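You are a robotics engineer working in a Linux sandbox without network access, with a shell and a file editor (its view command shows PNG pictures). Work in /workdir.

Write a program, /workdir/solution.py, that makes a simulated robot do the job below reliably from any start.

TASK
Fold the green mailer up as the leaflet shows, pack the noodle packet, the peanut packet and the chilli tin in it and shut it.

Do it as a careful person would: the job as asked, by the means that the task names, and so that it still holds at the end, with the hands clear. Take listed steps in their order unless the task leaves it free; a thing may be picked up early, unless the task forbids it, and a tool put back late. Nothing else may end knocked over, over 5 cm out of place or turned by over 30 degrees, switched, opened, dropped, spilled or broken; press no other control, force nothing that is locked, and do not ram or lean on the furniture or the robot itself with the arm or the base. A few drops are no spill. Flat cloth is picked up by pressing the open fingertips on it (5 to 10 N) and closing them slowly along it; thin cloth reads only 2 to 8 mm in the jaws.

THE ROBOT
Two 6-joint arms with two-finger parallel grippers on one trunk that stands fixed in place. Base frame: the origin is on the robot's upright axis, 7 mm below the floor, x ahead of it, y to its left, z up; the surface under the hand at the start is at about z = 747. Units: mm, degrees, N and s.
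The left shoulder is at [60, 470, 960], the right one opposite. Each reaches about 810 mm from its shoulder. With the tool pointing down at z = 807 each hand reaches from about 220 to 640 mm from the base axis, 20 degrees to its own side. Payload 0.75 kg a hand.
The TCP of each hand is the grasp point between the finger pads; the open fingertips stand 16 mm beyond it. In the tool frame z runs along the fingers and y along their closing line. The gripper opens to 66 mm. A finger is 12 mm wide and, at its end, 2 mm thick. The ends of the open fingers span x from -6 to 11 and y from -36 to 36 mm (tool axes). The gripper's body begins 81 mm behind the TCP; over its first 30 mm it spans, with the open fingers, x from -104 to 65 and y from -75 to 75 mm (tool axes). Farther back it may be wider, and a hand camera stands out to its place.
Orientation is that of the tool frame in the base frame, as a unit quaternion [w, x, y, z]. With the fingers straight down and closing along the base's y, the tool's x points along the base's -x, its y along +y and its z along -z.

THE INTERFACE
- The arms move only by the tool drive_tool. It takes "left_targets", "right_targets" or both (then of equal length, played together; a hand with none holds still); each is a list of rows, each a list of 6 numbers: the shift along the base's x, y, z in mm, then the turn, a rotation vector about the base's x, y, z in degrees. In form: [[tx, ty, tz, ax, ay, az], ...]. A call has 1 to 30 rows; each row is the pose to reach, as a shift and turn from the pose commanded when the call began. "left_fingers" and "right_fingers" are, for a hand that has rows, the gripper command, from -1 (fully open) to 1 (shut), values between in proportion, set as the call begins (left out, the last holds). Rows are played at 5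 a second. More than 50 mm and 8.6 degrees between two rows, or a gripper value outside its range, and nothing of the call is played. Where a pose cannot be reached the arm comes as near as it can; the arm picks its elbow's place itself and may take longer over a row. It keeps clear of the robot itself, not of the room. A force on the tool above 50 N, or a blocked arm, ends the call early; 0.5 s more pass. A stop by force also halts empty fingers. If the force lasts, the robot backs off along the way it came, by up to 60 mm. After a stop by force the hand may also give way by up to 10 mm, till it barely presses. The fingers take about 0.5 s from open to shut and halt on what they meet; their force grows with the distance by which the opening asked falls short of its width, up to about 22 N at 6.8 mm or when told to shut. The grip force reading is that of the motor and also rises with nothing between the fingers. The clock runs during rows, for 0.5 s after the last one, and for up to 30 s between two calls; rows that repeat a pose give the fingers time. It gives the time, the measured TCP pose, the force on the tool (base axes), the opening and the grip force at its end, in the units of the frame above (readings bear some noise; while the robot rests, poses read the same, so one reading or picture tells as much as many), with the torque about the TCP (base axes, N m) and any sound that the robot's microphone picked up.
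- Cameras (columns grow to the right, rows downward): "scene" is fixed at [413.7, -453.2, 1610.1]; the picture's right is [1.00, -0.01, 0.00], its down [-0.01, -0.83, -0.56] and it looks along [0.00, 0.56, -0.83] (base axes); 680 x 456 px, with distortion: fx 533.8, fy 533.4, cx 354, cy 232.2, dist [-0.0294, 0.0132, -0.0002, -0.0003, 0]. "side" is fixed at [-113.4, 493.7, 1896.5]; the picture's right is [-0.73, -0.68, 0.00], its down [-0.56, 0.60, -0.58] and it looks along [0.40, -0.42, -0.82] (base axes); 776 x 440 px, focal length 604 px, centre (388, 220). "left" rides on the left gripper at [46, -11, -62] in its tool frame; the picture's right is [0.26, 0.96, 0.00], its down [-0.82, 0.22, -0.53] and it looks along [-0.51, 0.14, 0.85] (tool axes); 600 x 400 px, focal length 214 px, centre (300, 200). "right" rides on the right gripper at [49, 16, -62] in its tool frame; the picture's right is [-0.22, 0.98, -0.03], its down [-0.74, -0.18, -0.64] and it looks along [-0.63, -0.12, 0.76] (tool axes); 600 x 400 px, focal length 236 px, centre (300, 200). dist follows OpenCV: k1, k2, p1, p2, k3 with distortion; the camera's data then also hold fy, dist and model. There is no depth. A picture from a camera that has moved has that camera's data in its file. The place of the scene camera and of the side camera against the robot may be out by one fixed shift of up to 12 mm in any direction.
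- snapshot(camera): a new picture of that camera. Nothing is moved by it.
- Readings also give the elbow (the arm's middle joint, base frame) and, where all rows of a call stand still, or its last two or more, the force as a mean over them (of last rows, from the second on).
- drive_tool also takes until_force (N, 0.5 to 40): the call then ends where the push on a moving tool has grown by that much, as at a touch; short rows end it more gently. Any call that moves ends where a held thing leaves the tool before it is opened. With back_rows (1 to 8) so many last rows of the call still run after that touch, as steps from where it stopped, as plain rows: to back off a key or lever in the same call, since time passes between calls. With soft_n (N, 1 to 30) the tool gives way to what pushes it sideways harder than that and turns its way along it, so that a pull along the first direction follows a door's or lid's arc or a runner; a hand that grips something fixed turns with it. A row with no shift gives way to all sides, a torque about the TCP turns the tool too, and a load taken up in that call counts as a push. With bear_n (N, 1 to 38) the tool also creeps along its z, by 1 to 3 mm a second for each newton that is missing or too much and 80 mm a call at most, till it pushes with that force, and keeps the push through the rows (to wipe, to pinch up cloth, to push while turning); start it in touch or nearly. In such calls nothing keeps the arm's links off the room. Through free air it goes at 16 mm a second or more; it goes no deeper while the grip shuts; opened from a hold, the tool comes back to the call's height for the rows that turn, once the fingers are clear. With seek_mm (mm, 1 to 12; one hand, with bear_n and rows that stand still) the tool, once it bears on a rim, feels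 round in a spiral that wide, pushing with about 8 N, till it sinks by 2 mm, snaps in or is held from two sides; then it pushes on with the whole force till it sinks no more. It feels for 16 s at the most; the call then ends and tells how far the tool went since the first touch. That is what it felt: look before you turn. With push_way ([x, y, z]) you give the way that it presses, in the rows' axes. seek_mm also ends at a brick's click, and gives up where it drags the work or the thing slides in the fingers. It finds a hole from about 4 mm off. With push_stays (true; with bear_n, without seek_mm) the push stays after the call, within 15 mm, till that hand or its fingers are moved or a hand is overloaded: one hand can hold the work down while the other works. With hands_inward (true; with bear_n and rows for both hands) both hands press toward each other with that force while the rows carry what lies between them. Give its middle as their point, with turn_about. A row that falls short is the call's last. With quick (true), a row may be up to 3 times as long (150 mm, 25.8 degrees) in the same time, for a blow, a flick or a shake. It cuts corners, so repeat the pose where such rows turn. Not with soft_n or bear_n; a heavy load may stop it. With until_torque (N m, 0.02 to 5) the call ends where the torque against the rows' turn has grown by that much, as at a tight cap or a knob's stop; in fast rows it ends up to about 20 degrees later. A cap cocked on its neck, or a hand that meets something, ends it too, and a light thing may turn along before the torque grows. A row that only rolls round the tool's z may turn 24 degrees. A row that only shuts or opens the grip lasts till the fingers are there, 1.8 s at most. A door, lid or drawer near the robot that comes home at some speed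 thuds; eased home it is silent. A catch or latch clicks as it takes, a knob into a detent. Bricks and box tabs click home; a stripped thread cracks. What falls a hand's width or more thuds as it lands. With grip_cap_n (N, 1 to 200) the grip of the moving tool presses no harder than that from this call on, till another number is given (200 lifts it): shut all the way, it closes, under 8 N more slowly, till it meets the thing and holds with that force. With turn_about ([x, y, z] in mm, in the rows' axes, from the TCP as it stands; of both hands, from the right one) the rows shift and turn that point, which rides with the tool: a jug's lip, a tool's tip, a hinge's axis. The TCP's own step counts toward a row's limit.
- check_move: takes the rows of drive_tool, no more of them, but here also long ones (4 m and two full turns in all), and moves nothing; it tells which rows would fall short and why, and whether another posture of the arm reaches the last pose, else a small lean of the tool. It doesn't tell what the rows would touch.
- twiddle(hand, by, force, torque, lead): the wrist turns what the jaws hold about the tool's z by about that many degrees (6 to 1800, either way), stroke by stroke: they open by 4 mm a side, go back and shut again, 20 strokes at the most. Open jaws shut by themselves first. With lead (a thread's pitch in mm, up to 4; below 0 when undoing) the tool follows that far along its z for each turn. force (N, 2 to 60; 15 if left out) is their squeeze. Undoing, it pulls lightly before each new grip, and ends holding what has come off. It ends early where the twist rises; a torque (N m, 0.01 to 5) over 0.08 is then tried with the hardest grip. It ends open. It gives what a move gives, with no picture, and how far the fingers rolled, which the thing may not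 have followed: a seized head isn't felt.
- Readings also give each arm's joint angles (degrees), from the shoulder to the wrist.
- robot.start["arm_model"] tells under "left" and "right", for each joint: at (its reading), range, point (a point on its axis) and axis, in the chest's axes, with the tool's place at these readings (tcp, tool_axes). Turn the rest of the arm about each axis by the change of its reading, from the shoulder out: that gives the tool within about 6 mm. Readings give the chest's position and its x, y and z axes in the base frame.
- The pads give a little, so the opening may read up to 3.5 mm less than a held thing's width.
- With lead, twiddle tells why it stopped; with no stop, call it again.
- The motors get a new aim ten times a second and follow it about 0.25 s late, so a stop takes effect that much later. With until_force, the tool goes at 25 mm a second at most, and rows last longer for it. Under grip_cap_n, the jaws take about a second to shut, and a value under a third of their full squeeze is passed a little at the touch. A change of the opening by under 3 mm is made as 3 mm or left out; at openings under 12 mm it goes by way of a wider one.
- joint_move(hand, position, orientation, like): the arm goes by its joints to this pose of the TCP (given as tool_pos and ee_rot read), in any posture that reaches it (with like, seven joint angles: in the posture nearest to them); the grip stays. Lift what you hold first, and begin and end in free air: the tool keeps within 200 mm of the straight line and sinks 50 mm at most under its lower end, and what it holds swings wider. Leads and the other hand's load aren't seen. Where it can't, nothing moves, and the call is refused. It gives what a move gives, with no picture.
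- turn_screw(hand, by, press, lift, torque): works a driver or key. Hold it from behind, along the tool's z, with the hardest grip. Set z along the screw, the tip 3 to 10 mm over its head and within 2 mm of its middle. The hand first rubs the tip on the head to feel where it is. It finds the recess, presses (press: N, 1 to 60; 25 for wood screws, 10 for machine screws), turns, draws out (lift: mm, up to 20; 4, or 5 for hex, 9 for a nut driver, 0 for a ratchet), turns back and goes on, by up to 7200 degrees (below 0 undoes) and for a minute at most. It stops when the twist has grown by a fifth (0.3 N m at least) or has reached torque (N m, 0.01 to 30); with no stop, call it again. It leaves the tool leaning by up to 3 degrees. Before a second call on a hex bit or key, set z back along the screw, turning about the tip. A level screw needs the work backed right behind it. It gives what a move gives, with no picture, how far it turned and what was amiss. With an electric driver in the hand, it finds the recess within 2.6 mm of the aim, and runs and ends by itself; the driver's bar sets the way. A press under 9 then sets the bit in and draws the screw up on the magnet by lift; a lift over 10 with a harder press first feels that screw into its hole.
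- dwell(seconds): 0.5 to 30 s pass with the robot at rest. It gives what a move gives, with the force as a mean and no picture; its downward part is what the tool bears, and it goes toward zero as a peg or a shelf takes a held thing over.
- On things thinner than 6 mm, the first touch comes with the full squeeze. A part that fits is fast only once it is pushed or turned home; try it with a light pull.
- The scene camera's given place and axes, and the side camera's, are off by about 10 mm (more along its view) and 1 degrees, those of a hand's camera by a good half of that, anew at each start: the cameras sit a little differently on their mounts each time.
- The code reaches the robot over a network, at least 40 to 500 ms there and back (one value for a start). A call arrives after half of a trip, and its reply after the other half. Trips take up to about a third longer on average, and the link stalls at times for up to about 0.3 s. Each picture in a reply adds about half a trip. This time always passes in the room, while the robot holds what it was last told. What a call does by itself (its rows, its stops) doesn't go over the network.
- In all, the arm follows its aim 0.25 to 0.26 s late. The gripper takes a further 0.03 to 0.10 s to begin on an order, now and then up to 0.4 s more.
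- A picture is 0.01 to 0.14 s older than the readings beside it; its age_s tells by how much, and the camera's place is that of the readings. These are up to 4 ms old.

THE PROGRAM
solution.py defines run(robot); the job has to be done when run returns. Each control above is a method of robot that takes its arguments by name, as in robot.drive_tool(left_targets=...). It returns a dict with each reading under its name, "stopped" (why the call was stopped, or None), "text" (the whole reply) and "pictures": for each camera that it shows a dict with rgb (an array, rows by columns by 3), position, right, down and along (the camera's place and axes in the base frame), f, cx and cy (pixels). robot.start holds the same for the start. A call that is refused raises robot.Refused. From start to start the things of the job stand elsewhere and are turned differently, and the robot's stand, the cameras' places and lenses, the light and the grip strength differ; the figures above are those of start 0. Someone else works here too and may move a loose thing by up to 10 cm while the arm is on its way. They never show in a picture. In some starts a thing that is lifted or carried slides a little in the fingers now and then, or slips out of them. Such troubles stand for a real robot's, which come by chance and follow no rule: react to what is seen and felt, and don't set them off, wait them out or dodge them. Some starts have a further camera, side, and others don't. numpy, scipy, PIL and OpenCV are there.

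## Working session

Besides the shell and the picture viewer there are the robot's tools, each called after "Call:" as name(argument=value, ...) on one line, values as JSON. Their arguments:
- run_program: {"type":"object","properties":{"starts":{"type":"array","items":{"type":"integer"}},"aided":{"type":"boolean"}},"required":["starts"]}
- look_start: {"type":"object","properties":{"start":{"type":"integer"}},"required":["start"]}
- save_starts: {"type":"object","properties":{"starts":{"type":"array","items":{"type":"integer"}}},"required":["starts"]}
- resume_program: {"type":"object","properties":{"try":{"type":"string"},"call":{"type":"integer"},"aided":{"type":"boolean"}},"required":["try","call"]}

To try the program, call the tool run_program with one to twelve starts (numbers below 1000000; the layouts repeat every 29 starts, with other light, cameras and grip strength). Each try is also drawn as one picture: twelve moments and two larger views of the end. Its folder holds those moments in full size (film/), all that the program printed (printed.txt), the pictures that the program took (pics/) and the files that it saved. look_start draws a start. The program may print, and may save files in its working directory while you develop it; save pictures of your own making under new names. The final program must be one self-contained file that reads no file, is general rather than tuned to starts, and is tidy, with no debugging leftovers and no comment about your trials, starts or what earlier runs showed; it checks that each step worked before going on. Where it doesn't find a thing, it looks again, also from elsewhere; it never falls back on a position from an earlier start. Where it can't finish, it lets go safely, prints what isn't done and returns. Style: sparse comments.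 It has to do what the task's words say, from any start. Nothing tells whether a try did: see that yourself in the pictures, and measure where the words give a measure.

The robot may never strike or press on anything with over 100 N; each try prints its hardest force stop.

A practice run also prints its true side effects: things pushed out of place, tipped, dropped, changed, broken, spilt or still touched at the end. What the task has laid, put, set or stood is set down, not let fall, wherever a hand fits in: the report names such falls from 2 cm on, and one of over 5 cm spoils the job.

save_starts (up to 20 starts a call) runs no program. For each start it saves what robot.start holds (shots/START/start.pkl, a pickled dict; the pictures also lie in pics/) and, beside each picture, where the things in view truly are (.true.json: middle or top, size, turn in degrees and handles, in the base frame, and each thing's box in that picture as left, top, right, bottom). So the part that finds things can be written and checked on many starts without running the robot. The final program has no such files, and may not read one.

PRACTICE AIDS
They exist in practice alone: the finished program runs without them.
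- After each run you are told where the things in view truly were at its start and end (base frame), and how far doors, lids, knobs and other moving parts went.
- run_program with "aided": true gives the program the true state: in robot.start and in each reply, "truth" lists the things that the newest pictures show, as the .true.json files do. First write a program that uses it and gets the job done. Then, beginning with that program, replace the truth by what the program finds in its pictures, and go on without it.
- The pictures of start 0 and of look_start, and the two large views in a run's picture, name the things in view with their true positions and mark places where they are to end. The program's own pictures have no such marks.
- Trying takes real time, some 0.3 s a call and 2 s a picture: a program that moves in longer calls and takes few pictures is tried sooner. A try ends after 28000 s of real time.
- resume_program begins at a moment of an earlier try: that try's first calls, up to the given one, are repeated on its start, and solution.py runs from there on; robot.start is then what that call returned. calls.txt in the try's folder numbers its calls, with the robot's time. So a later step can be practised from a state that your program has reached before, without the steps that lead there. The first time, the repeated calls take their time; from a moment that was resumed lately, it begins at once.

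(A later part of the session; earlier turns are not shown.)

```bash
cd /workdir && cat src/5_cell.py
```

```text
# ---------------------------------------------------------------- looking and getting about

def key_poses(moves):
    """A few poses that stand for the moves, as arrays."""
    poses = [pose for move in moves for pose in move.poses]
    kept = poses[:1]
    for pose in poses:
        if norm(pose.p - kept[-1].p) > 20 or np.trace(pose.R.T @ kept[-1].R) < 2.98:
            kept += between(kept[-1], pose, 60, 16)
    return Pose(np.array([pose.p for pose in kept]), np.array([pose.R for pose in kept]))


class Cell(Body):
    """The robot with what it has seen on the table."""

    def __init__(self, robot):
        super().__init__(robot)
        self.cameras = {name: Camera(self.arms.get(name)) for name in robot.start["pictures"]}
        self.first = {name: View(self.cameras[name], data) for name, data in robot.start["pictures"].items()}
        self.fixed = [name for name in self.cameras if name not in self.arms]
        self.mailer = None
        self.table = None
        self.blocks = {"platform": PLATFORM}
        self.margin = 45
        self.rng = np.random.default_rng(0)

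    def view(self, name):
        return View(self.cameras[name], self.robot.snapshot(camera=name)["pictures"][name])

    def gauge(self, side):
        """A function of postures that gives the arm's balls and their gaps to table, other arm, card and things."""
        arm, other, card = self.arms[side], self.arms[OTHER[side]], self.mailer.cloud()
        raised, (others, sizes) = cKDTree(card[card[:, 2] > self.mailer["z"] + 6]), other.balls(other.q)

        def gaps(q, width=None):
            middles, radii = arm.balls(q, width)
            distances = [middles[..., 2] - self.mailer["z"] - CLUTTER,
                         (cdist(middles.reshape(-1, 3), others) - sizes).min(1).reshape(middles.shape[:-1]),
                         raised.query(middles, distance_upper_bound=120)[0].clip(0, 120) - CARD]
            return middles, np.stack(distances + [b.distance(middles) for b in self.blocks.values()], -1) - radii[:, None]
        return gaps

    def waypoint(self, arm, ends):
        """A random posture: one of the ends drawn back, or a scattered mix of both."""
        if self.rng.random() < 0.4:
            q = ends[self.rng.integers(2)]
            p, R, _ = arm.tip_at(q)
            away = self.rng.random(3) ** 2 @ [250 * Z, -120 * R[:, 2], 150 * SIGN[arm.side] * Y]
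            q = min(arm.postures(p + away, R), key=lambda near: norm(near - q))
        else:
            shares = self.rng.uniform(-0.5, 1.5, 2).clip(0, 1).repeat(3)
            q = ends[0] + shares * (ends[1] - ends[0]) + self.rng.normal(size=6) * self.rng.uniform(3, 35)
        q = q.clip(arm.chain.low + 8, arm.chain.high - 8)
        x, _, z = arm.chain.fk(q)[0]
        return q if 120 < x < 720 and z < 1200 and q[2] < 160 else self.waypoint(arm, ends)

    def route(self, side, goal, direct=True):
        """Postures that lead to the goal clear of everything; near either end its own gaps are enough."""
        arm, gaps = self.arms[side], self.gauge(side)
        ends = [gaps(q) for q in (arm.q, goal)]

        def advance(a, b):
            q = np.linspace(a, b, int(np.abs(b - a) @ [0.5, 0.5, 0.4, 0.2, 0.2, 0.1]) + 3)
            middles, gap = gaps(q)
            need = np.min([g - 4 + 0.2 * norm(middles - m)[..., None] for m, g in ends], 0)
            free = (gap >= np.minimum(need, self.margin)).all((1, 2))
            return b if free.all() else q[int(0.7 * free.argmin())]

        def shortened(path):
            if len(path) == 1:
                return []
            k = next(k for k in range(len(path) - 1, 0, -1) if k == 1 or advance(path[0], path[k]) is path[k])
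            return [path[k]] + shortened(path[k:])

        if direct and advance(arm.q, goal) is goal:
            return [goal]
        trees, found = ([[arm.q]], [[goal]]), []
        for i in range(600):
            target, paths = self.waypoint(arm, (arm.q, goal)), {}
            for k in (i % 2, 1 - i % 2):
                paths[k] = min(trees[k], key=lambda path: norm(path[-1] - target))
                reached, target = target, advance(paths[k][-1], target)
                if norm(target - paths[k][-1]) > 3:
                    trees[k].append(paths[k] + [target])
            if reached is target:
                path = paths[0] + [target] + paths[1][::-1]
                found.append(shortened(path) if direct else path[1:2] + shortened(path[1:]))
            if found and i > 40:
                return min(found, key=lambda path: np.sum(norm(np.diff([arm.q] + path, axis=0)) + 40))
        raise Stuck(f"the {side} arm has no free way")

    def travel(self, side, goal, tries=3):
        arm = self.arms[side]
        try:
            stops = self.route(side, goal, tries == 3)
            while stops:
                tips = arm.chain.fk(np.linspace(arm.q_aim, stops[0], 9))[0]
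                if norm(tips - np.linspace(tips[0], tips[-1], 9)).max() > 130 or tips[:, 2].min() < tips[::8, 2].min() - 25:
                    stops.insert(0, (arm.q_aim + stops[0]) / 2)
                else:
                    self.swing(side, stops.pop(0))
        except Stuck:
            if tries == 1:
                raise
            self.travel(side, goal, tries - 1)

    def park(self, side):
        q = self.arms[side].postures(np.array([340, 440 * SIGN[side], 960]), ori(0, 0, 0))
        q = q[np.abs(q[:, 3]).argmin()]
        if norm(q - self.arms[side].q) > 5:
            self.travel(side, q)

    def viewpoints(self, side, target, heights, slant, count=900):
        """Free postures in which a hand's camera has the target in the part of its picture beside the fingers."""
        arm, view = self.arms[side], self.first[side]
        tip = arm.tip_at(view.q)
        at = target + np.c_[self.rng.uniform(-slant, slant, (count, 2)), np.ones(count)] * self.rng.uniform(*heights, (count, 1))
        along = unit(target - at)
        right = unit(np.cross(self.rng.normal(size=(count, 3)), along))
        R = np.stack([right, np.cross(along, right), along], 2) @ rot(X, -14) @ view.R.T @ tip.R
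        q, room = arm.ease((at + R @ tip.R.T @ (tip.p - view.p))[:, None], R[:, None])
        q = q[(room > 12) & (R[:, 2, 2] < -0.35), 0]
        return q[self.gauge(side)(q)[1].min((1, 2)) > self.margin]

    def telling_postures(self, side, count):
        """The postures whose pictures of the blank tell most about an arm's joint offsets."""
        arm, view = self.arms[side], self.first[side]
        middle = self.mailer.to_base(touch((50, 20 * SIGN[side], 0), np.eye(3))).p
        postures = self.viewpoints(side, middle, (140, 300), 0.8)
        p, R, points, axes = arm.chain.fk(postures + arm.offset)
        lens, own = (p + R @ arm.lens)[:, None], np.swapaxes(R, 1, 2)
        blank = np.broadcast_to(self.mailer.twists()[:4], (len(p), 4, 6))
        T = np.concatenate([twist(axes, points), slide(own), twist(own, lens), blank], 1)
        blur = (norm(lens - middle)[..., None] / 220) ** 1.5
        J = np.concatenate([T[..., :3] / 0.003, (T[..., 3:] + np.cross(T[..., :3], lens)) / blur], 2)
        gains, known, chosen = J @ np.swapaxes(J, 1, 2), np.diag(np.r_[view.camera.spread, 9, 9, 9, 2] ** -2.0), []
        for _ in range(min(count, len(p))):
            worth = np.linalg.slogdet(known + gains)[1]
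            worth[chosen] = -np.inf
            chosen.append(worth.argmax())
            known = known + gains[chosen[-1]]
        return list(postures[chosen])

    def first_sight(self, views):
        """Finds the blank, the leaflet and the board, and corrects the cameras roughly."""
        fixed = [view for view in views if not view.camera.arm]
        self.mailer = find_blank(fixed, TABLE) or find_blank(views, TABLE) or self.mailer
        if not self.mailer:
            raise Stuck("the mailer is not in sight")
        frames = self.mailer.frames()
        for view in views:
            def cover(offset):
                view.camera.fix[:6] = offset
                view.place()
                return view.cover(*frames)
            if view.camera.arm:
                cover(climb(cover, view.camera.fix[:6].copy(), [0, 0, 0, 4, 4, 4], 3))
        self.adjust(views, (20, 12, 8, 5, 3, 3))

    def adjust(self, views, reaches):
        spread = np.r_[30, 30, 8, 5, np.zeros(len(STATE) - 4)]
        agree = fit(views, self.mailer, spread, reaches, self.cameras.values())[0]
        wide = [view for view in views if view.p[2] > self.mailer["z"] + 300]
        for name, find in (("leaflet", find_leaflet), ("board", find_board)):
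            block = find(wide, self.mailer["z"] - CARD / 2)
            if block:
                self.blocks[name] = block
        return agree

    def calibrate(self):
        """Learns the errors of arms and cameras from pictures of the flat blank."""
        views = list(self.first.values())
        self.first_sight(views)
        self.park("left")
        for _ in range(3):
            for side in ("right", "left"):
                arm, postures = self.arms[side], self.telling_postures(side, 8)
                while postures:
                    postures.sort(key=lambda q: norm(q - arm.q))
                    self.travel(side, postures.pop(0))
                    views.append(self.view(side))
                self.park(side)
            before = self.mailer.cloud()
            last = self.look()
            if norm(self.mailer.cloud() - before).max() < 4:
                break
            views = last
        if np.median(self.adjust(views + last, (30, 20, 12, 8, 5, 3, 3))) < 60 or len(self.blocks) < 3:
            raise Stuck("the cameras do not show the table well enough")
        self.survey()

    def survey(self):
        """Notes how near the table surely comes, from what lies on it."""
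        board, y = self.blocks["board"], np.arange(-900, 901, 30)
        lying = np.vstack([self.mailer.cloud()[:, :2], oblong(*2 * board.half[:2]) @ board.R[:2, :2].T + board.middle[:2]])
        self.table = y, (lying[:, :1] + 0.1 * np.abs(lying[:, 1:] - y)).min(0) - 5
        self.margin = 22

    def overhang(self, points):
        return np.interp(points[..., 1], *self.table) - points[..., 0]

    def step_back(self, side):
        """Takes a hand to where it sees the mailer well and hides little of it."""
        arm, middle = self.arms[side], self.mailer.state[:3] + 50 * Z
        postures = self.viewpoints(side, middle, (220, 320), 1.1)
        balls, cost = arm.balls(postures)[0] - middle, norm(postures - arm.q)
        for name in self.fixed:
            cost += 2 * (220 - norm(np.cross(balls, unit(self.first[name].p - middle))).min(1)).clip(0)
        self.travel(side, postures[cost.argmin()]) if len(postures) else self.park(side)

    def look(self, *creases):
        """Finds the mailer again, and measures the named creases and the walls that still spring."""
        mailer = self.mailer
        high = [side for side, arm in self.arms.items() if arm.pose().p[2] > mailer["z"] + 150]
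        views = [self.view(name) for name in self.fixed + high]
        asked = [STATE.index(name) for name in {*creases, *(w for w in ("front", "back") if 10 < mailer[w] < 87)}]
        steps = np.zeros(len(STATE))
        steps[[0, 1, 3]], steps[asked] = (48, 48, 16), 24

        def score(state):
            frames = Mailer(state).frames()
            return sum(view.cover(*frames) for view in views) - 4 * np.sum(np.abs(state - mailer.state) / steps.clip(1))

        seeds = [mailer.state] + [mailer.state * np.where(np.isin(STATE, creases), k, 1) for k in (0, 0.5) if creases]
        seen = Mailer(max((climb(score, seed, steps, 4) for seed in seeds), key=score))
        if score(seen.state) < score(np.r_[mailer.state[:4], seen.state[4:]]) + 6 * len(views):
            seen.state[:4] = mailer.state[:4]
        spread = np.r_[5, 5, 0.3, 3, np.where(np.abs(seen.state[4:]) < 3, 0.7, 2.5)]
        spread[asked] = 8
        doubt = fit(views, seen, spread, (8, 5, 3, 3))[1]
        if (doubt[[0, 1, 3]] > [1.0, 1.0, 0.6]).any():
            fit(views + [self.view(side) for side in SIGN if side not in high], seen, spread, (10, 6, 4, 3))
        inside = np.concatenate([view.green[view.mask(*seen.frames()) > 0] for view in views])
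        if np.sum(inside < -0.5) > 0.3 * np.sum(inside > 0.5):
            raise Stuck("the mailer does not look as it should")
        kept = [0, 1, 3] + asked
        mailer.state[kept] = seen.state[kept]
        return views
```

```bash
cd /workdir && cat src/6_job.py
```

```text
# ---------------------------------------------------------------- the job

ROOM = 14


def apart(a, b):
    return norm((a - b) * [1, 1, 0, 2.5])


def placed(points, places):
    return points @ rot(Z, -places[..., 3]) + places[..., None, :3]


class Job(Cell):
    """One hand always holds the mailer while the other folds."""

    holder = None
    force = 0

    def act(self, side, move):
        """Plays one move, while a hand that presses the blank down leans against its push."""
        arm, other = self.arms[side], self.arms[OTHER[side]]
        poses, hold = [arm.aim()], other.aim()
        for pose in move.poses:
            poses += between(poses[-1], self.mailer.to_base(pose), move.step, 7)
        paths = {side: arm.follow(poses[1:])}
        if self.holder == other.side and other.width > 25:
            shares = [(-0.5 * pose.push[:3] * [1, 1, 0], pose.p - hold.p) for pose in poses[1:]]
            paths[other.side] = [(other.q_aim, np.r_[f - self.force * Z, np.cross(lever, f) * Z]) for f, lever in shares]
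        self.play(paths, {} if move.width is None else {side: move.width}, move.cap)
        if arm.width < move.least:
            raise Stuck("the card slipped off the fingertip")

    def approach(self, side, moves):
        """Goes to where the moves begin, with the wrist in the posture that suits them all."""
        arm = self.arms[side]
        q, room = arm.ease(*self.mailer.to_base(key_poses(moves))[:2])
        self.travel(side, q[np.argmax(np.minimum(room, 15) - norm(q[:, 0] - arm.q) / 100), 0])

    def perform(self, side, moves, later=()):
        self.approach(side, [*moves, *later])
        if not self.holder:
            self.look()
        for move in moves:
            self.act(side, move)

    def shift(self, side, ways, width=None, down=0):
        """Moves a hand from where it is, without turning it."""
        p, R, _ = self.mailer.from_base(self.arms[side].pose())
        self.act(side, Move([touch(p + way, R, 0, -k * Z) for way, k in zip(ways, np.resize(down, len(ways)))], width))

    def bear(self, side, force):
        self.shift(side, np.zeros((4, 3)), down=np.linspace(-self.arms[side].push[2], force, 5)[1:])

    def let_go(self, side):
        arm = self.arms[side]
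        self.bear(side, 0)
        if arm.width < 25:
            out = -62 * self.mailer.from_base(arm.pose()).R[:, 2]
            self.shift(side, [0 * Z, 0 * Z, out + 8 * Z, out + 25 * Z + 40 * SIGN[side] * V], 28)
        else:
            self.shift(side, [25 * Z])
        if self.holder == side:
            self.holder = None

    def hold(self, side, moves, force):
        """Takes hold of the mailer, and only then frees the other hand."""
        def miss():
            return norm((self.mailer.from_base(self.arms[side].pose()).p - moves[-1].poses[-1].p) * [1, 1, 2])

        if moves and (self.holder != side or miss() > 10):
            if self.holder == side:
                self.let_go(side)
            self.perform(side, moves)
        elif self.holder == side and self.force == force:
            return
        self.bear(side, force)
        if self.holder == OTHER[side]:
            self.let_go(self.holder)
        self.holder, self.force = side, force
        self.look()
        if moves and miss() > 14:
            raise Stuck(f"the {side} hand has no good hold")

    def strain(self, places, side, keys, width):
        """By place of the mailer, how much a hand lacks of room to its limits, to things and to the table's edge."""
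        arm = self.arms[side]
        q, room = arm.ease(placed(keys.p, places), rot(Z, places[..., 3:]) @ keys.R)
        middles, radii = arm.balls(q[0], width)
        gaps = [room.max(0)] + [(block.distance(middles) - radii).min((-1, -2)) for block in self.blocks.values()]
        over = np.where(middles[..., 2] < self.mailer["z"] + 10, self.overhang(middles), 0).max((-1, -2))
        return np.sum(np.clip([*(ROOM - np.array(gaps)), over], 0, None) ** 4, 0)

    def card_gap(self, places):
        edges = placed(self.mailer.local().cloud()[-len(EDGE_POINT) // 2::2], places)
        return np.min([block.distance(edges).min(-1) for block in self.blocks.values()], 0)

    def hardship(self, places, tasks):
        over = self.overhang(placed(PANELS["base"].outline, places)).max(-1)
        own = np.sum(np.clip([over, 1.5 * (10 - self.card_gap(places))], 0, None) ** 4, 0)
        return np.sqrt(own + sum(self.strain(places, *task) for task in tasks)) / 10

    def best_place(self, tasks, later):
        """The place for the mailer that leaves the hands most room."""
        now = self.mailer.state[:4]

        def cost(places):
            total = self.hardship(places, tasks) + apart(places, now) / 150
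            if self.pinched():
                p, R, _ = self.mailer.from_base(self.arms[self.holder].pose())
                way = np.linspace(now, places, 5)[1:]
                total += np.sqrt(self.strain(way, self.holder, Pose(p[None], R[None]), 9)).mean(0) / 20
                total += (5 - self.card_gap(way).min(0)).clip(0)
            return total + sum(np.minimum(self.strain(places, *task) ** 0.25, 30) for task in later) / 6

        best, costs = now[None], cost(now[None])
        for count, spread in ((300, 100), (200, 40), (150, 16), (100, 6)):
            places = self.rng.choice(best, count) + self.rng.normal(size=(count, 4)) * [0.8, 0.8, 0, 0.3] * spread
            places, costs = np.vstack([best, places]), np.r_[costs, cost(places)]
            best, costs = places[np.argsort(costs)[:6]], np.sort(costs)[:6]
        return best[0]

    def pushes(self):
        """Ways of a fingertip against the free edges that lie on the table, and where they take the mailer."""
        local = self.mailer.local()
        (R, t), card = local.frames(), local.cloud()
        points, tree = turned(R[EDGE_PANEL], EDGE_POINT) + t[EDGE_PANEL], cKDTree(card * [1, 1, 0.3])
        free = (points[:, 2] < 1) & (tree.query(points + 16 * EDGE_OUT)[0] > 14)
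        for along in (-16, 16):
            free &= tree.query(points + along * EDGE_ALONG - 3 * EDGE_OUT)[0] < 6.5
        points, inward = points[free][::2], -EDGE_OUT[free][::2]
        middle = card.mean(0) * [1, 1, 0]
        spin = np.cross(points - middle, inward) / np.mean(norm(card[card[:, 2] < 1] - middle) ** 2)
        pace = 4 / norm(inward + np.cross(spin, points - middle))[:, None]
        places = [np.tile(self.mailer.state[:4], (len(points), 1))]
        for _ in range(30):
            shift = turned(rot(Z, places[-1][:, 3]), inward - np.cross(spin, middle))
            places.append(places[-1] + np.c_[shift, np.degrees(spin[:, 2])] * pace)
        return points, inward, np.stack(places, 1)

    def nudge(self, place):
        """Pushes the mailer toward a place with the shut fingertips; False if no push brings it nearer."""
        points, inward, places = self.pushes()
        gaps = self.card_gap(places)
        cost = apart(places, place) + 3 * np.maximum.accumulate((np.minimum(gaps[:, :1], 6) - gaps).clip(0), 1)
        gauges = {side: self.gauge(side) for side in SIGN}
        for i, k in zip(*np.unravel_index(np.argsort(cost, None), cost.shape)):
            if cost[i, k] > cost[i, 0] * 0.95 - 1:
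                return False
            stage, gap, up = np.array([(0, 15, 70), (0, 15, 0), *[(n, 4, 0) for n in (*range(0, k, 4), k, k)],
                                       (k, 15, 3), (k, 15, 70)]).T
            turns = rot(Z, places[i, stage, 3])
            way = turned(turns, points[i] - np.outer(gap, inward[i]) + np.outer(up, Z)) + places[i, stage, :3]
            for side in sorted(SIGN, key=lambda s: -SIGN[s] * (points[i, 1] - 60)):
                outward = atan2(*(way[0] - self.arms[side].chain.shoulder)[1::-1]) - self.mailer["yaw"]
                R = np.array([turns @ ori(outward, *angles) for angles in product((0, -20, 20, 36), (0, 90, -90))])
                q, room = self.arms[side].ease(way, R)
                for wrist, n in np.argwhere(room > 6):
                    gap = gauges[side](q[wrist, n], 0)[1]
                    if gap[..., 3:].min() > 4 and gap[:3, :, 2].min() > 10 and self.overhang(way).max() < 0:
                        if gap[..., 1].min() < 100 or self.arms[OTHER[side]].pose().p[2] < place[2] + 150:
                            self.park(OTHER[side])
                        self.travel(side, q[wrist, n, 0])
                        forces = (1.5 * turns @ inward[i] - 3 * Z) * (up == 0)[:, None]
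                        poses = [self.mailer.from_base(touch(*pose, 0, f)) for *pose, f in zip(way, R[n], forces)]
                        self.act(side, Move(poses[:1] * 3 + poses, 0, step=18))
                        self.mailer.state[:4] = places[i, k]
                        return True

    def carry(self, place):
        """Slides the mailer to a place by the wall that a hand pinches."""
        side, now = self.holder, self.mailer.state[:4]
        grip = touch(*self.mailer.from_base(self.arms[side].pose())[:2], 0, -4 * Z)
        way = [Mailer(k).to_base(grip) for k in (now, *np.linspace(now, place, int(apart(place, now) / 14) + 2))]
        self.act(side, Move([self.mailer.from_base(pose) for pose in way]))
        self.mailer.state[:4] = place
        self.bear(side, self.force)

    def pinched(self):
        return self.holder and self.arms[self.holder].width < 25

    def make_room(self, *tasks, later=()):
        """Moves the mailer to where the hands can do the tasks, and if possible the later ones too."""
        tasks, later = ([(side, key_poses(moves), moves[0].width) for side, moves in part] for part in (tasks, later))
        now = self.mailer.state[:4]
        if self.hardship(now, tasks) < 4:
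            return
        place = self.best_place(tasks, later)
        for count in range(12):
            if self.hardship(now, tasks) < self.hardship(place, tasks) + 3 + count / 2 or apart(now, place) < 5:
                return
            if self.pinched():
                self.carry(place)
            else:
                if self.holder:
                    self.let_go(self.holder)
                if not self.nudge(place):
                    return
            self.look()

    def back_off(self, side):
        """Frees a hand after a mishap, and renews the other's hold."""
        self.shift(side, [-45 * self.mailer.from_base(self.arms[side].pose()).R[:, 2] + 10 * Z], 66)
        if self.holder:
            self.bear(self.holder, self.force)

    def crease(self, fold, later=()):
        """Repeats a fold till its crease stays folded."""
        name, side, moves, grip, expected, least = fold
        for _ in range(4):
            try:
                self.make_room(*fold.tasks(self.mailer), later=later)
                if grip:
                    self.hold(OTHER[side], grip, 27 if side == "right" else 22)
                self.perform(side, moves(self.mailer))
                self.mailer[name] = expected
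            except Stuck as mishap:
                print(f"folding the {name}: {mishap}")
                self.back_off(side)
            self.step_back(side)
            self.look(name)
            if self.mailer[name] >= least:
                return
        raise Stuck(f"the {name} does not stay folded")

    def creases(self, folds, ahead=()):
        for i, fold in enumerate(folds):
            mailer, later = Mailer(self.mailer.state), []
            for before, coming in zip([*folds, *ahead][i:i + 3], [*folds, *ahead][i + 1:]):
                mailer[before.name] = before.expected
                later += coming.tasks(mailer)
            self.crease(fold, later)

    def roll_side(self, side):
        """Rolls a side wall over the ears and presses it down till its tabs click."""
        mailer, rest = self.mailer, finish_roll(side) + seat_tabs(side)
        self.make_room((side, begin_roll(side) + rest), *[("right", HOLD_INSIDE), ("right", draw_ears())] * (side == "left"))
        if side == "left":
            self.hold("right", HOLD_INSIDE, 22)
        self.perform(side, begin_roll(side), rest)
        mailer.fold(side, {"outer": 90, "top": 42, "inner": 36, "back ear": 92, "front ear": 92})
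        if side == "left":
            self.let_go("right")
            self.perform("right", draw_ears())
            mailer["back"] = mailer["front"] = 88
        self.look()
        self.clicks = 0
        for move in rest:
            self.act(side, move)
            if self.clicks >= 2 and self.arms[side].width < 14:
                break
        else:
            raise Stuck(f"the tabs of the {side} wall did not click")
        mailer.fold(side, {"top": 81, "inner": 99, "back ear": 90, "front ear": 90})
        mailer["back"] = mailer["front"] = 89
        if side == "left":
            self.shift("right", [(0, -16, 18), (0, -70, 24)])
        self.hold(side, None, 12)

    def square_ears(self):
        self.make_room(*[("right", nip_ear("right", end)) for end in (1, -1)], later=SIDES["right"].tasks(self.mailer))
        for wall, end in (("back", 1), ("front", -1)):
            self.perform("right", nip_ear("right", end))
            self.mailer[f"right {wall} ear"] = 90
            self.look()

    def pack(self):
        pass

    def fold_flaps(self):
        self.force = 20
        self.bear("right", 20)
        self.crease(WINGS["left"], [("left", pinch_wall("left"))])
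        self.make_room(("left", pinch_wall("left")))
        self.hold("left", pinch_wall("left"), 16)
        self.creases([TUCK, WINGS["right"]])

    def shut(self):
        self.make_room(("right", shut_lid(59)))
        self.let_go("left")
        self.park("left")
        self.perform("right", shut_lid(self.mailer["tuck"]))
        self.mailer["lid"] = self.mailer["tuck"] = 90
        self.park("right")
        self.look("lid")

    def steps(self):
        return [("finding the things", self.calibrate),
                ("raising the back wall", lambda: self.creases(BACK_WALL, FRONT_WALL + EARS)),
                ("raising the front wall", lambda: self.creases(FRONT_WALL, EARS)),
                ("folding the ears in", lambda: self.creases(EARS, [SIDES["left"]])),
                ("raising the left side", lambda: self.crease(SIDES["left"])),
                ("locking the left side", lambda: self.roll_side("left")),
                ("squaring the right ears", self.square_ears),
                ("raising the right side", lambda: self.crease(SIDES["right"])),
                ("locking the right side", lambda: self.roll_side("right")),
                ("packing the goods", self.pack),
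                ("folding the lid's flaps", self.fold_flaps),
                ("shutting the lid", self.shut)]


def run(robot):
    job = Job(robot)
    steps = job.steps()
    try:
        while steps:
            steps[0][1]()
            steps.pop(0)
    except Stuck as reason:
        print(f"Stopped: {reason}. Not done: {', '.join(name for name, _ in steps)}.")
```

```bash
cd /workdir && cat dev/tail.py tools/build.py tools/log.py tools/views.py tools/dry.py tools/mock.py && tail -5 solution.py
```

```text
import glob as _glob, pickle as _pickle, time as _time, traceback as _tb, sys as _sys
np.set_printoptions(precision=0, suppress=True, linewidth=200)
_NAMES = {'front wall': 'front', 'back wall': 'back', 'lid': 'lid', 'tuck flap': 'tuck'}
for _a in SIGN:
    for _k, _v in {'outer wall': 'outer', 'wall top': 'top', 'inner wall': 'inner', 'front ear': 'front ear', 'back ear': 'back ear', 'lid wing': 'wing'}.items():
        _NAMES[_a + ' ' + _k] = _a + ' ' + _v
_short = lambda k: k.replace('left ', 'L').replace('right ', 'R').replace('front ear', 'fe').replace('back ear', 'be')
_i = lambda v: ','.join('%.0f' % x for x in np.ravel(v)).replace('-0,', '0,')
_log = open('log.txt', 'w', buffering=1)
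_print = print
def print(*a):
    _print(str(a[0])[:150]); _log.write('PRINT ' + str(a[0]) + '\n')
def _pack(o):
    if isinstance(o, Block): return ('Block', tuple(o))
    if isinstance(o, Pose): return ('Pose', tuple(o))
    if isinstance(o, Mailer): return ('Mailer', o.state.copy())
    if isinstance(o, dict): return ('dict', {k: _pack(v) for k, v in o.items()})
    return ('', _pickle.loads(_pickle.dumps(o)))
def _unpack(t):
    k, v = t
    return Block(*v) if k == 'Block' else Pose(*v) if k == 'Pose' else Mailer(v) if k == 'Mailer' else {a: _unpack(b) for a, b in v.items()} if k == 'dict' else v
class Dev(Job):
    n0 = 0; t = 0; M = None; bias = np.zeros(4)
    def __init__(s, robot):
        s.A = {}; s.shown = {}; s.things = {}; s.saved = []
        super().__init__(robot); s.truth(robot.start)
    def n(s): return s.robot._n - 1 + s.n0
    def truth(s, r):
        s.t = r.get('time_s', s.t)
        for t in r.get('truth') or []:
            if t['name'] == 'green mailer': s.M = np.r_[t['centre'], (t['yaw'] + 270) % 360 - 180, t['tilt']]
            elif t['name'][13:] in _NAMES and 'now' in t: s.A[_NAMES[t['name'][13:]]] = t['now']
            elif 'mailer' not in t['name']: s.things[t['name']] = np.r_[t['centre'], t.get('yaw', 0), t.get('tilt', 0)]
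    def news(s):
        o = ''
        for k, v in [('M', s.M), *s.A.items(), *s.things.items()]:
            if v is not None and np.abs(v - s.shown.get(k, 0)).max() >= 2: s.shown[k] = v; o += f' {_short(k)}={_i(v)}'
        return o
    def say(s, text): _log.write(f'#{s.n()} {s.t:.0f}s {text}{s.news()}\n')
    def take(s, r):
        s.truth(r); super().take(r)
        if r.get('heard') or r.get('stopped'): s.say(f"! {r.get('heard') or ''} {r.get('stopped') or ''}")
        return r
    def view(s, name):
        r = s.robot.snapshot(camera=name); s.truth(r); v = View(s.cameras[name], r['pictures'][name])
        if globals().get('KEEP', 1):
            d = dict(r['pictures'][name]); d['rgb'] = cv2.imencode('.png', np.asarray(d['rgb'], np.uint8))[1]
            with open('views.pkl', 'ab') as f:
                _pickle.dump(dict(n=s.n(), name=name, data=d, q={h: a.q for h, a in s.arms.items()}, w={h: a.width for h, a in s.arms.items()}, fix={k: c.fix.copy() for k, c in s.cameras.items()}, cast=s.cameras[name].cast,
                                  state=s.mailer and s.mailer.state.copy(), M=s.M, A=dict(s.A), things=dict(s.things)), f)
        return v
    def hand(s, h):
        a = s.arms[h]; p = s.mailer.from_base(a.pose()).p; R = rot(Z, -s.mailer['yaw'])
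        return f"{h[0]}({_i(p)}) e({_i(p - s.mailer.from_base(a.aim()).p)}) L({_i(R @ a.load())}) w{a.width:.0f}"
    def act(s, side, move):
        try: return super().act(side, move)
        finally: s.say('  ' + s.hand(side))
    def travel(s, side, goal, *a, **k):
        n = s.n(); super().travel(side, goal, *a, **k); s.say(f'  go{s.n() - n} ' + s.hand(side))
    def look(s, *c, **k):
        b = s.mailer.state[:4].copy(); r = super().look(*c, **k); m = s.mailer.state[:4]
        s.say(f"look ({_i(m)}) d({_i(m - b)})" + (f" err({_i(m - s.M[:4] - s.bias)})" if s.M is not None else '') + ''.join(f" {_short(k)}:{s.mailer[k]:.0f}/{s.A.get(k, np.nan):.0f}" for k in c)); return r
    def crease(s, fold, *a, **k): s.say(f'CREASE {fold.name}'); return super().crease(fold, *a, **k)
    def best_place(s, *a, **k):
        r = super().best_place(*a, **k); r is None or s.say(f'PLACE ({_i(r)})'); return r
    def calibrate(s):
        super().calibrate()
        if s.M is not None: s.bias = s.mailer.state[:4] - s.M[:4]
        s.say('CAL bias ' + ' '.join('%.1f' % x for x in s.bias) + ''.join(f"\n   {k} " + ' '.join('%.1f' % x for x in c.fix[0 if c.arm else 6:]) for k, c in s.cameras.items()))
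    def dump(s):
        own = {k: _pack(v) for k, v in s.__dict__.items() if k not in ('robot', 'arms', 'cameras', 'saved', 'n0', 'first')}
        return own, {h: {k: _pack(v) for k, v in a.__dict__.items() if k not in ('chain', 'offset')} for h, a in s.arms.items()}, {k: {a: _pack(b) for a, b in c.__dict__.items() if a != 'arm'} for k, c in s.cameras.items()}
    def load(s, d):
        s.__dict__.update({k: _unpack(v) for k, v in d[0].items()})
        for h, a in s.arms.items(): a.__dict__.update({k: _unpack(v) for k, v in d[1][h].items()})
        for k, c in s.cameras.items():
            c.fix[:] = d[2][k]['fix'][1]; c.__dict__.update({a: _unpack(b) for a, b in d[2][k].items() if a != 'fix'})
        for v in s.first.values(): v.place()
def run(robot):
    t0 = _time.time(); marks = {}; first = 0; resume = globals().get('RESUME')
    if resume:
        start, marks = _pickle.load(open(_glob.glob(f'/workdir/runs/{resume[0]}_*/marks.pkl')[0], 'rb'))
        now, robot.start, first = robot.start, start, resume[1]
    job = Dev(robot)
    if resume:
        job.load(marks[first][1]); job.n0 = marks[first][0] - job.n()
        if not isinstance(job.table, tuple): job.table = (np.array([-900, 900]), np.full(2, job.table[:, 0].min() - 5))
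        marks = {k: v for k, v in marks.items() if k <= first}
    try:
        for i, (name, step) in list(enumerate(job.steps()))[first:globals().get('LAST', 99) + 1]:
            marks[i] = job.n(), job.dump(); _pickle.dump((robot.start, marks), open('marks.pkl', 'wb'))
            job.say(f'STEP {i} {name}'); globals().get('TRY', lambda j: step())(job)
            if 'TRY' in globals(): break
        marks[i + 1] = job.n(), job.dump(); _pickle.dump((robot.start, marks), open('marks.pkl', 'wb'))
    except Stuck as e: print(f'STUCK step {i}: {e}')
    except Exception: _log.write(_tb.format_exc()); _print(_tb.format_exc()[-500:])
    print(f"marks {' '.join(f'{k}:{v[0]}' for k, v in marks.items())} sim {job.t:.0f} real {_time.time() - t0:.0f}")
import glob,sys
parts=[open(f).read().rstrip('\n') for f in sorted(glob.glob('/workdir/src/[0-9]*.py'))]
code='\n\n\n'.join(parts)+'\n'
open('/workdir/dev/prog.py','w').write(code)
if len(sys.argv)>1:
    tail='' if sys.argv[1]=='final' else '\n\n'+'\n'.join(sys.argv[2:])+'\n'+open('/workdir/dev/tail.py').read()
    open('/workdir/solution.py','w').write(code+tail)
"""tools/log.py RUN [from] [to] [level]: level 0 = headings, prints and crease looks; 1 = + lines with truth news; 2 = all"""
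import sys,glob,re
a=sys.argv[1:]+[None]*3
for d in sorted(glob.glob(f'/workdir/runs/{a[0]}' + ('' if '_' in a[0] else '_*'))):
    lo,hi,lv=int(a[1] or 0),int(a[2] or 9999),int(a[3] or 0);n=0;out=[]
    for l in open(d+'/log.txt'):
        m=re.match(r'#(\d+) \d+s +(.*)',l)
        if m:n=int(m[1]);l=m[2]
        l=l.strip()
        if not lo<=n<=hi:continue
        e=re.search(r'err\((.*?)\)',l);bad=e and max(abs(float(x)) for x in e[1].split(','))>2
        if lv==0:
            if l.startswith('look'):
                k=re.findall(r'\S+:\S+/\S+',l)
                if k or bad:out.append(f"#{n} "+' '.join(k+[e[0]]*bool(bad)))
            elif l.startswith(('PRINT','!','RES')) or not m and not l.startswith(('scene','side','left','right')):out.append(f'#{n} '+l[:130])
        elif lv==2 or '=' in l or bad or l[0].isupper() or l[0]=='!' or ':' in l or not m:
            out.append(f'{n} '+re.sub(r' (d|err)\(-?[01],-?[01],-?[01],-?[01]\)','',l)[:170])
    print(d.split('/')[-1],(' | ' if lv==0 else '\n').join(out))
"""access to the pictures and states that a dev run kept"""
import os;os.environ['OMP_NUM_THREADS']=os.environ['OPENBLAS_NUM_THREADS']='1'
import sys,pickle,glob;sys.path[:0]=['/workdir/tools','/workdir/dev']
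from prog import *
from montage import montage
np.set_printoptions(precision=1,suppress=True,linewidth=200)
class Mock:
    class Refused(Exception):pass
    def __init__(s,st):s.start=st
def folder(run):return glob.glob(f'/workdir/runs/{run}'+('' if '_' in run else '_*'))[0]
def records(run):
    out=[]
    with open(folder(run)+'/views.pkl','rb') as f:
        try:
            while 1:out.append(pickle.load(f))
        except EOFError:return out
def unpack(t):
    k,v=t
    return Block(*v) if k=='Block' else Pose(*v) if k=='Pose' else Mailer(v) if k=='Mailer' else {a:unpack(b) for a,b in v.items()} if k=='dict' else v
def job(run,mark=None,cls=Job):
    st,marks=pickle.load(open(folder(run)+'/marks.pkl','rb'));j=cls(Mock(st));d=marks[max(marks) if mark is None else mark][1]
    j.__dict__.update({k:unpack(v) for k,v in d[0].items()})
    for h,a in j.arms.items():a.__dict__.update({k:unpack(v) for k,v in d[1][h].items()})
    for k,c in j.cameras.items():c.fix[:]=d[2][k]['fix'][1];c.cast=d[2][k]['cast'][1];j.first[k].place()
    return j
def view(j,r):
    for h,a in j.arms.items():a.q=r['q'][h];a.width=r['w'][h];a.rest()
    for k,c in j.cameras.items():c.fix[:]=r['fix'][k]
    if r['state'] is not None:j.mailer=Mailer(r['state'])
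    return View(j.cameras[r['name']],{**r['data'],'rgb':cv2.imdecode(r['data']['rgb'],1)})
def draw(v,m=None,crop=0,k=1):
    im=cv2.resize(v.rgb[...,::-1].astype(np.uint8),None,fx=k,fy=k)
    if m is not None:
        R,t=m.frames()
        for i,p in enumerate(PANELS.values()):cv2.polylines(im,[np.round(8*((v.project(p.outline@R[i].T+t[i])+.5)*k-.5)).astype(np.int32)],True,(255,0,255),1,cv2.LINE_AA,3)
        if crop:c=(v.project(m.state[:3]+60*Z)*k).astype(int);im=cv2.copyMakeBorder(im,*[crop*2]*4,0)[c[1]+crop:c[1]+3*crop,c[0]+crop:c[0]+3*crop]
    return im.copy()
if __name__=='__main__':
    j=job(sys.argv[1]);N=[int(a) for a in sys.argv[2:]];rs=[r for r in records(sys.argv[1]) if r['n'] in N]
    montage([draw(view(j,r),j.mailer,170*(r['name'] not in SIGN)) if r['name'] not in SIGN else cv2.resize(draw(view(j,r),j.mailer),(340,227),interpolation=cv2.INTER_AREA) for r in rs],min(4,len(rs)),1,'/workdir/view/a.png',[f"{r['n']} {r['name']}" for r in rs])
"""kinematic dry run of the whole job on saved starts"""
import os;os.environ['OMP_NUM_THREADS']=os.environ['OPENBLAS_NUM_THREADS']='1'
import sys,pickle,time,traceback;sys.path[:0]=['/workdir/tools','/workdir/dev']
import prog
from prog import *
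np.set_printoptions(precision=0,suppress=True,linewidth=200)
class Mock:
    class Refused(Exception):pass
    def __init__(s,st):s.start=st
def why(s,tasks,lim=9):
    o=[]
    for i,(h,mv) in enumerate(tasks):
        a=s.arms[h];q,room=a.ease(*s.mailer.to_base(key_poses(mv))[:2]);q=q[room.argmax()];m,r=a.balls(q,mv[0].width)
        if room.max()<lim:
            L=np.minimum(q-a.chain.low,a.chain.high-q).min(0);o.append(f"{i}:{'j%d'%L.argmin() if L.min()<=room.max()+6 else 'far'}{room.max():.0f}")
        for k,b in s.blocks.items():
            g=(b.distance(m)-r).min()
            if g<lim:o.append(f'{i}:{k[:4]}{g:.0f}')
    for k in('leaflet','board'):
        g=s.blocks[k].distance(s.mailer.cloud()).min()
        if g<lim:o.append(f'card:{k[:4]}{g:.0f}')
    return ' '.join(o)
class Dry(Job):
    t=0;hops=0
    def swing(s,side,q,push=np.zeros(6)):
        a=s.arms[side];s.t+=1.2+np.abs(q-a.q).max()/100;s.hops+=1;a.q=q;a.rest()
    def play(s,paths,widths=None,cap=None):
        s.t+=len(s.rows(paths))*.2+.8;s.clicks+=2
        for h,p in paths.items():
            a=s.arms[h];a.q_aim,a.q_cmd,a.lead,a.push=a.commands(p)[-1];a.q=a.q_aim
        for h,w in (widths or {}).items():s.arms[h].width=58 if cap and cap<5 else max(w,9)
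    def look(s,*k):s.looks=getattr(s,'looks',0)+1;return []
    def calibrate(s):
        s.first_sight(list(s.first.values()));s.park('left');s.park('right')
        s.survey()
    def nudge(s,place):
        b=s.mailer.state[:4].copy();r=super().nudge(place);m=s.mailer.state
        s.k+=1 if r else .1;m[:4]+=s.rng.normal(size=4)*[1,1,0,.4]*(1.5+.08*apart(m[:4],b))*r;return r
    def make_room(s,*t,**k):
        b=s.mailer.state[:4].copy();s.k=0;super().make_room(*t,**k);m=s.mailer.state;w=why(s,t,5)
        s.out.append((f"{s.k:g}>{m[0]:.0f},{m[1]:.0f},{m[3]:.0f}" if (b!=m[:4]).any() or s.k else '-')+(f'({w})' if w else ''))
    def pack(s):pass
def one(n):
    j=Dry(Mock(pickle.load(open(f'/workdir/shots/{n}/start.pkl','rb'))));j.out=[];t0=time.time();prog.print=lambda *a:j.out.append('<'+str(a[0])[:70]+'>')
    try:
        for name,f in j.steps():f()
    except Stuck as e:j.out.append(f'STUCK {name}: {e}')
    return f"{n} "+' '.join(j.out)+f" | {j.t:.0f}s {j.hops}h cpu{time.time()-t0:.0f}"
if __name__=='__main__':
    from multiprocessing import Pool
    N=[int(a) for a in sys.argv[1:]] or range(29)
    for r in Pool(2).imap(one,N):print(r,flush=True)
import sys;sys.path.insert(0,'/workdir/dev')
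from kin import *
import pickle,runpy,copy,io,contextlib
x=np.load('/workdir/runs/004_start0/cal.npy');CAL={'left':x[4:10],'right':x[16:22]};TABLE=747.4+x[2]
class Mock:
    class Refused(Exception):pass
    def __init__(s,st):
        s.start=st;s.r=dict(st);s.ch={h:Chain(st,h) for h in('left','right')};s.q={h:s.ch[h].at.copy() for h in s.ch};s._n=0
        import motion;motion.STIFFNESS*=1e3;s.arms={h:motion.Arm(st,h) for h in s.ch};s.qr={h:s.q[h].copy() for h in s.ch}
        for h in s.ch:s.q[h]=s.q[h]-s.arms[h].sag(s.q[h])
    def to(s,h,p,R,near=None):
        q,m=s.ch[h].ik(p,R,s.q[h] if near is None else near)
        if m<0:print('LIMIT',s._n,h,q.round(),file=sys.stderr)
        if near is None and np.abs(q-s.q[h]).max()>25:print('FAST',s._n,h,s.q[h].round(),q.round(),file=sys.stderr)
        s.q[h]=q;a=s.arms[h];c=q+a.sag(q);q0=s.qr[h];q1=np.clip(s.qr[h],c-a.friction,c+a.friction)
        for k in(np.linspace(0,1,10)[1:] if near is not None else[1]):s.qr[h]=q0+(q1-q0)*k;s.look(h)
    def look(s,h):
        import geo
        P={g:s.arms[g].tip_at(s.qr[g]+CAL[g]) for g in s.ch};w={g:s.r[g+'_width'] for g in s.ch}
        V=np.vstack([p[0] for k,p in geo.parts(w[h],h).items() if k[0]!='f'])@P[h][1].T+P[h][0];C=geo.cloud(P[h],w[h],h)
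        for k,d in(('table',V[:,2].min()-TABLE),('platform',np.maximum(C[:,0]-183,C[:,2]-839).min()),('hands',geo.apart(P['left'],w['left'],P['right'],w['right'])-10)):
            if d<s.worst.get((s._n,h,k),0):s.worst[s._n,h,k]=round(d)
    worst={}
    def out(s):
        s._n+=1
        for h in s.ch:
            p,R=s.ch[h].fk(s.qr[h]);s.r[h+'_tool_pos']=p.tolist();s.r[h+'_ee_rot']=to_quat(R);s.r[h+'_joint angles']=np.insert(s.qr[h],2,0).tolist()
        return dict(s.r)
    def joint_move(s,hand,position,orientation,like=None):
        s.to(hand,np.array(position),from_quat(orientation),np.array(like)[JOINTS]);return s.out()
    def drive_tool(s,**k):
        rows={}
        for h in s.ch:
            if h+'_targets' in k:
                p,R=s.ch[h].fk(s.q[h]);assert len(k[h+'_targets'])<=30
                rows[h]=[(h,p+r[:3],expm(r[3:])@R) for r in k[h+'_targets']]
                if h+'_fingers' in k:s.r[h+'_width']=33*(1-k[h+'_fingers'])
        for both in zip(*rows.values()):
            for r in both:s.to(*r)
        return s.out()
    def snapshot(s,camera):return s.out()
    def dwell(s,seconds):return s.out()
if __name__=='__main__':
    import os;os.chdir('/tmp')
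    st,_=pickle.load(open('/workdir/runs/004_start0/log.pkl','rb'))
    m=Mock(st)
    with contextlib.redirect_stdout(io.StringIO()): runpy.run_path('/workdir/solution.py')['run'](m)
    print('ok',m._n,*(f'#{n}{h[0]}.{k}:{d}' for (n,h,k),d in m.worst.items()))
            if 'TRY' in globals(): break
        marks[i + 1] = job.n(), job.dump(); _pickle.dump((robot.start, marks), open('marks.pkl', 'wb'))
    except Stuck as e: print(f'STUCK step {i}: {e}')
    except Exception: _log.write(_tb.format_exc()); _print(_tb.format_exc()[-500:])
    print(f"marks {' '.join(f'{k}:{v[0]}' for k, v in marks.items())} sim {job.t:.0f} real {_time.time() - t0:.0f}")
```

```bash
cd /workdir && python3 tools/build.py dev "RESUME=('096',1)"
```

```text
(no output)
```

Call:
resume_program(try="096_start12", call=48, aided=true)

```text
start 12: the program ran to its end; ended at 381 s after 204 calls; force stops 0; side effects: kit box left side is still touched; picture: runs/101_start12/film.png
truly, at the start (base frame, mm): green mailer middle [331.0, -129.0, 747.0], turned -90.0 degrees; noodle packet middle [297.0, 224.0, 764.0], turned 72.0 degrees; green mailer inside top [335.0, -129.0, 749.0], turned -90.0 degrees; peanut packet middle [385.0, 182.0, 763.0], turned -5.0 degrees; chilli tin middle [452.0, 210.0, 763.0], turned -78.0 degrees; green mailer front wall middle [243.0, -129.0, 747.0], turned to 0.0 degrees (shut 90.0, open 0.0); green mailer back wall middle [419.0, -128.0, 747.0], turned to -0.0 degrees (shut 90.0, open 0.0); small goods board middle [379.0, 206.0, 750.0], turned -99.0 degrees; green mailer left outer wall middle [330.0, -4.0, 747.0], turned to -0.0 degrees (shut 90.0, open 0.0); green mailer left front ear middle [244.0, -14.0, 747.0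], turned to -0.0 degrees (shut 90.0, open 0.0); green mailer left back ear middle [417.0, -13.0, 747.0], turned to 0.0 degrees (shut 90.0, open 0.0); green mailer left wall top middle [330.0, 31.0, 747.0], turned to 0.0 degrees (shut 90.0, open 0.0); green mailer right outer wall middle [331.0, -254.0, 747.0], turned to -0.0 degrees (shut 90.0, open 0.0); green mailer right front ear middle [245.0, -244.0, 747.0], turned to -0.0 degrees (shut 90.0, open 0.0); green mailer right back ear middle [418.0, -243.0, 747.0], turned to 0.0 degrees (shut 90.0, open 0.0); green mailer left inner wall middle [330.0, 66.0, 747.0], turned to 0.0 degrees (shut 90.0, open 0.0)
truly, at the end (base frame, mm): green mailer middle [371.0, -168.0, 748.0], turned -99.0 degrees; noodle packet middle [299.0, 229.0, 764.0], turned 74.0 degrees; green mailer inside top [375.0, -169.0, 749.0], turned -99.0 degrees; peanut packet middle [389.0, 191.0, 763.0], turned -3.0 degrees; chilli tin middle [455.0, 221.0, 763.0], turned -76.0 degrees; green mailer left outer wall middle [391.0, -45.0, 747.0], turned to -0.0 degrees (shut 90.0, open 0.0); green mailer left wall top middle [396.0, -10.0, 747.0], turned to 0.4 degrees (shut 90.0, open 0.0); green mailer left back ear middle [459.0, -66.0, 775.0], turned to -9.2 degrees (shut 90.0, open 0.0); green mailer left inner wall middle [402.0, 23.0, 748.0], turned to 0.2 degrees (shut 90.0, open 0.0); green mailer left front ear middle [323.0, -44.0, 776.0], turned to -10.0 degrees (shut 90.0, open 0.0); green mailer left lid wing middle [484.0, -80.0, 858.0], turned to -4.7 degrees (shut 90.0, open 0.0); green mailer back wall middle [437.0, -179.0, 777.0], turned to 70.2 degrees (shut 90.0, open 0.0); green mailer front wall middle [308.0, -158.0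, 778.0], turned to 77.4 degrees (shut 90.0, open 0.0); green mailer lid middle [465.0, -183.0, 859.0], turned to 0.6 degrees (shut 90.0, open 0.0); green mailer right lid wing middle [447.0, -287.0, 860.0], turned to 6.3 degrees (shut 90.0, open 0.0); green mailer tuck flap middle [492.0, -188.0, 937.0], turned to 0.1 degrees (shut 90.0, open 0.0)
truly, parts that move: green mailer front wall turns from 90 (shut) to 0 (open) degrees: 0 at the start, 0 to 141.2 on the way, 77.4 at the end; green mailer back wall turns from 90 (shut) to 0 (open) degrees: -0 at the start, -0 to 146.7 on the way, 70.2 at the end; green mailer left outer wall turns from 90 (shut) to 0 (open) degrees: -0 at the start, -0.1 to -0 on the way, -0 at the end; green mailer left front ear turns from 90 (shut) to 0 (open) degrees: -0 at the start, -25.3 to 1.4 on the way, -10 at the end; green mailer left back ear turns from 90 (shut) to 0 (open) degrees: 0 at the start, -24.5 to 0 on the way, -9.2 at the end; green mailer left wall top turns from 90 (shut) to 0 (open) degrees: 0 at the start, -0.4 to 0.4 on the way, 0.4 at the end; green mailer right outer wall turns from 90 (shut) to 0 (open) degrees: -0 at the start, -0 to 0.2 on the way, 0 at the end; green mailer right front ear turns from 90 (shut) to 0 (open) degrees: -0 at the start, -10 to -0 on the way, -0.9 at the end
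folding the front: the left hand has no good hold
folding the front: the card slipped off the fingertip
folding the front: the right arm has no free way
STUCK step 2: the front does not stay folded
marks 0:0 1:48 2:160 sim 380 real 485
```

```bash
cd /workdir && python3 tools/log.py 101 0 400 1
```

```text
101_start12 48 STEP 1 raising the back wall
48 CREASE back
60 r(188,-108,6) e(1,-3,-1) L(4,6,-3) w54 Rwing=2
63 r(186,-103,33) e(-1,-3,-3) L(-1,3,2) w51 M=333,-127,748,2,0 back=6 lid=2 Rwing=16
64 r(188,-115,19) e(1,0,2) L(1,0,-2) w66 back=0 lid=-0 Rwing=1
66 r(154,-66,30) e(5,-7,2) L(-1,4,-1) w66 M=342,-123,747,8,0
73 look (346,-122,748,8) d(11,6,0,7) back:0/-0
79 r(186,-102,31) e(-1,-3,-5) L(1,4,1) w55 back=4 Rwing=20
80 r(188,-114,18) e(1,0,2) L(0,0,-2) w66 back=0 Rwing=4
82 r(150,-62,30) e(1,-2,2) L(-1,2,-1) w66 back=6 Rwing=14
84 r(28,-70,86) e(0,-1,-0) L(-3,0,0) w66 back=91 Rwing=6
85 r(105,-158,73) e(0,-1,1) L(-1,0,-1) w66 back=42
89 look (347,-120,748,9) d(2,1,0,1) back:43/42
89 CREASE back
89 PLACE (361,-124,748,-16)
94 l(37,230,68) e(0,1,-2) L(1,-1,0) w0 M=370,-110,748,-11,0
98 go1 l(-137,533,213) e(0,1,1) L(-2,-1,1) w0 back=38
100 r(52,-167,70) e(-1,0,0) L(0,0,0) w0 M=366,-105,748,-15,0
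113 r(142,-77,51) e(-2,-1,0) L(2,1,-0) w0 back=41
114 r(29,-62,55) e(7,-2,1) L(-6,1,-5) w0 M=355,-100,748,-18,0 back=109 lid=-10
115 r(-8,-66,15) e(-18,-6,-17) L(-2,2,-1) w0 M=321,-74,748,-31,0 back=80 lid=-0 noodle packet=299,229,764,74,0 peanut packet=389,190,763,-3,0 chilli tin=455,221,763,-76,0
116 r(85,-200,42) e(0,0,1) L(-1,-1,2) w0 back=50 Lwing=-2 small goods board=383,216,750,-96,0
121 look (324,-73,748,-32) d(-45,31,0,-17) back:50/50
121 PLACE (398,-109,748,-16)
127 r(-64,63,67) e(0,-1,-3) L(0,-2,2) w0 M=368,-102,748,-44,0 back=45
132 r(-88,-60,69) e(0,0,-1) L(0,2,-0) w0 M=395,-131,748,-35,0
138 l(6,205,68) e(0,0,-2) L(-1,0,-0) w0 M=376,-133,748,-22,0 back=43
153 r(137,-77,57) e(-1,-1,1) L(0,0,-0) w0 back=45
154 r(15,-60,51) e(-4,0,1) L(-1,3,-5) w0 M=372,-130,748,-24,0 back=131 lid=2 Lwing=-6
155 r(4,-59,36) e(-6,1,5) L(-2,7,-24) w0 back=147 Lbe=-24 Rbe=-22
156 r(85,-198,43) e(0,2,1) L(2,0,-3) w0 Lbe=-8 Rbe=-8
157 go1 r(40,-163,210) e(1,0,-0) L(0,2,-3) w0 back=110
160 look (376,-129,748,-24) d(-4,2,0,-2) back:111/110
160 STEP 2 raising the front wall
160 CREASE front
160 PLACE (373,-158,748,-1)
162 l(-2,182,27) e(-1,0,-2) L(1,0,-1) w66 back=80
165 l(-124,85,69) e(-1,-1,-1) L(1,-1,-1) w0 M=367,-168,748,-8,0
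173 go5 l(17,113,32) e(-1,-1,2) L(-3,4,1) w0 back=75
186 r(-92,29,6) e(-4,-1,-2) L(6,4,-3) w52 front=2
189 r(-78,28,46) e(-1,-2,-1) L(6,2,2) w56 front=38
190 r(-50,28,54) e(3,-2,0) L(6,3,-4) w47 front=71
191 r(-6,29,37) e(1,-1,0) L(5,2,-7) w34 front=141 Lfe=-25 Rfe=-10
192 r(-59,29,93) e(1,-1,-2) L(-1,-2,2) w34 front=78 Lfe=-10 Rfe=-1
197 look (468,-177,748,27) d(97,-10,0,36) err(96,-10,-1,35) front:-12/78
207 look (469,-178,748,28) err(97,-11,0,36)
208 l(18,113,8) e(0,-1,2) L(0,2,0) w40 M=369,-168,747,-9,0 back=72
213 look (483,-194,748,30) d(13,-16,0,1) err(109,-28,-1,38)
213 PRINT folding the front: the left hand has no good hold
219 look (474,-183,748,31) d(-8,12,0,2) err(100,-16,-1,40) front:-7/77
224 r(-91,30,7) e(0,0,3) L(3,1,-8) w66 Lbe=-10
226 PRINT folding the front: the card slipped off the fingertip
232 look (382,-168,748,-6) d(-92,14,0,-37) err(8,-2,-1,3) front:57/77
233 l(42,102,6) e(2,0,1) L(-5,6,3) w40 M=371,-168,747,-9,0
245 PRINT folding the front: the right arm has no free way
252 look (446,-162,748,19) d(71,6,0,28) err(71,5,-1,28) front:0/77
252 PRINT STUCK step 2: the front does not stay folded
252 PRINT marks 0:0 1:48 2:160 sim 380 real 485
```

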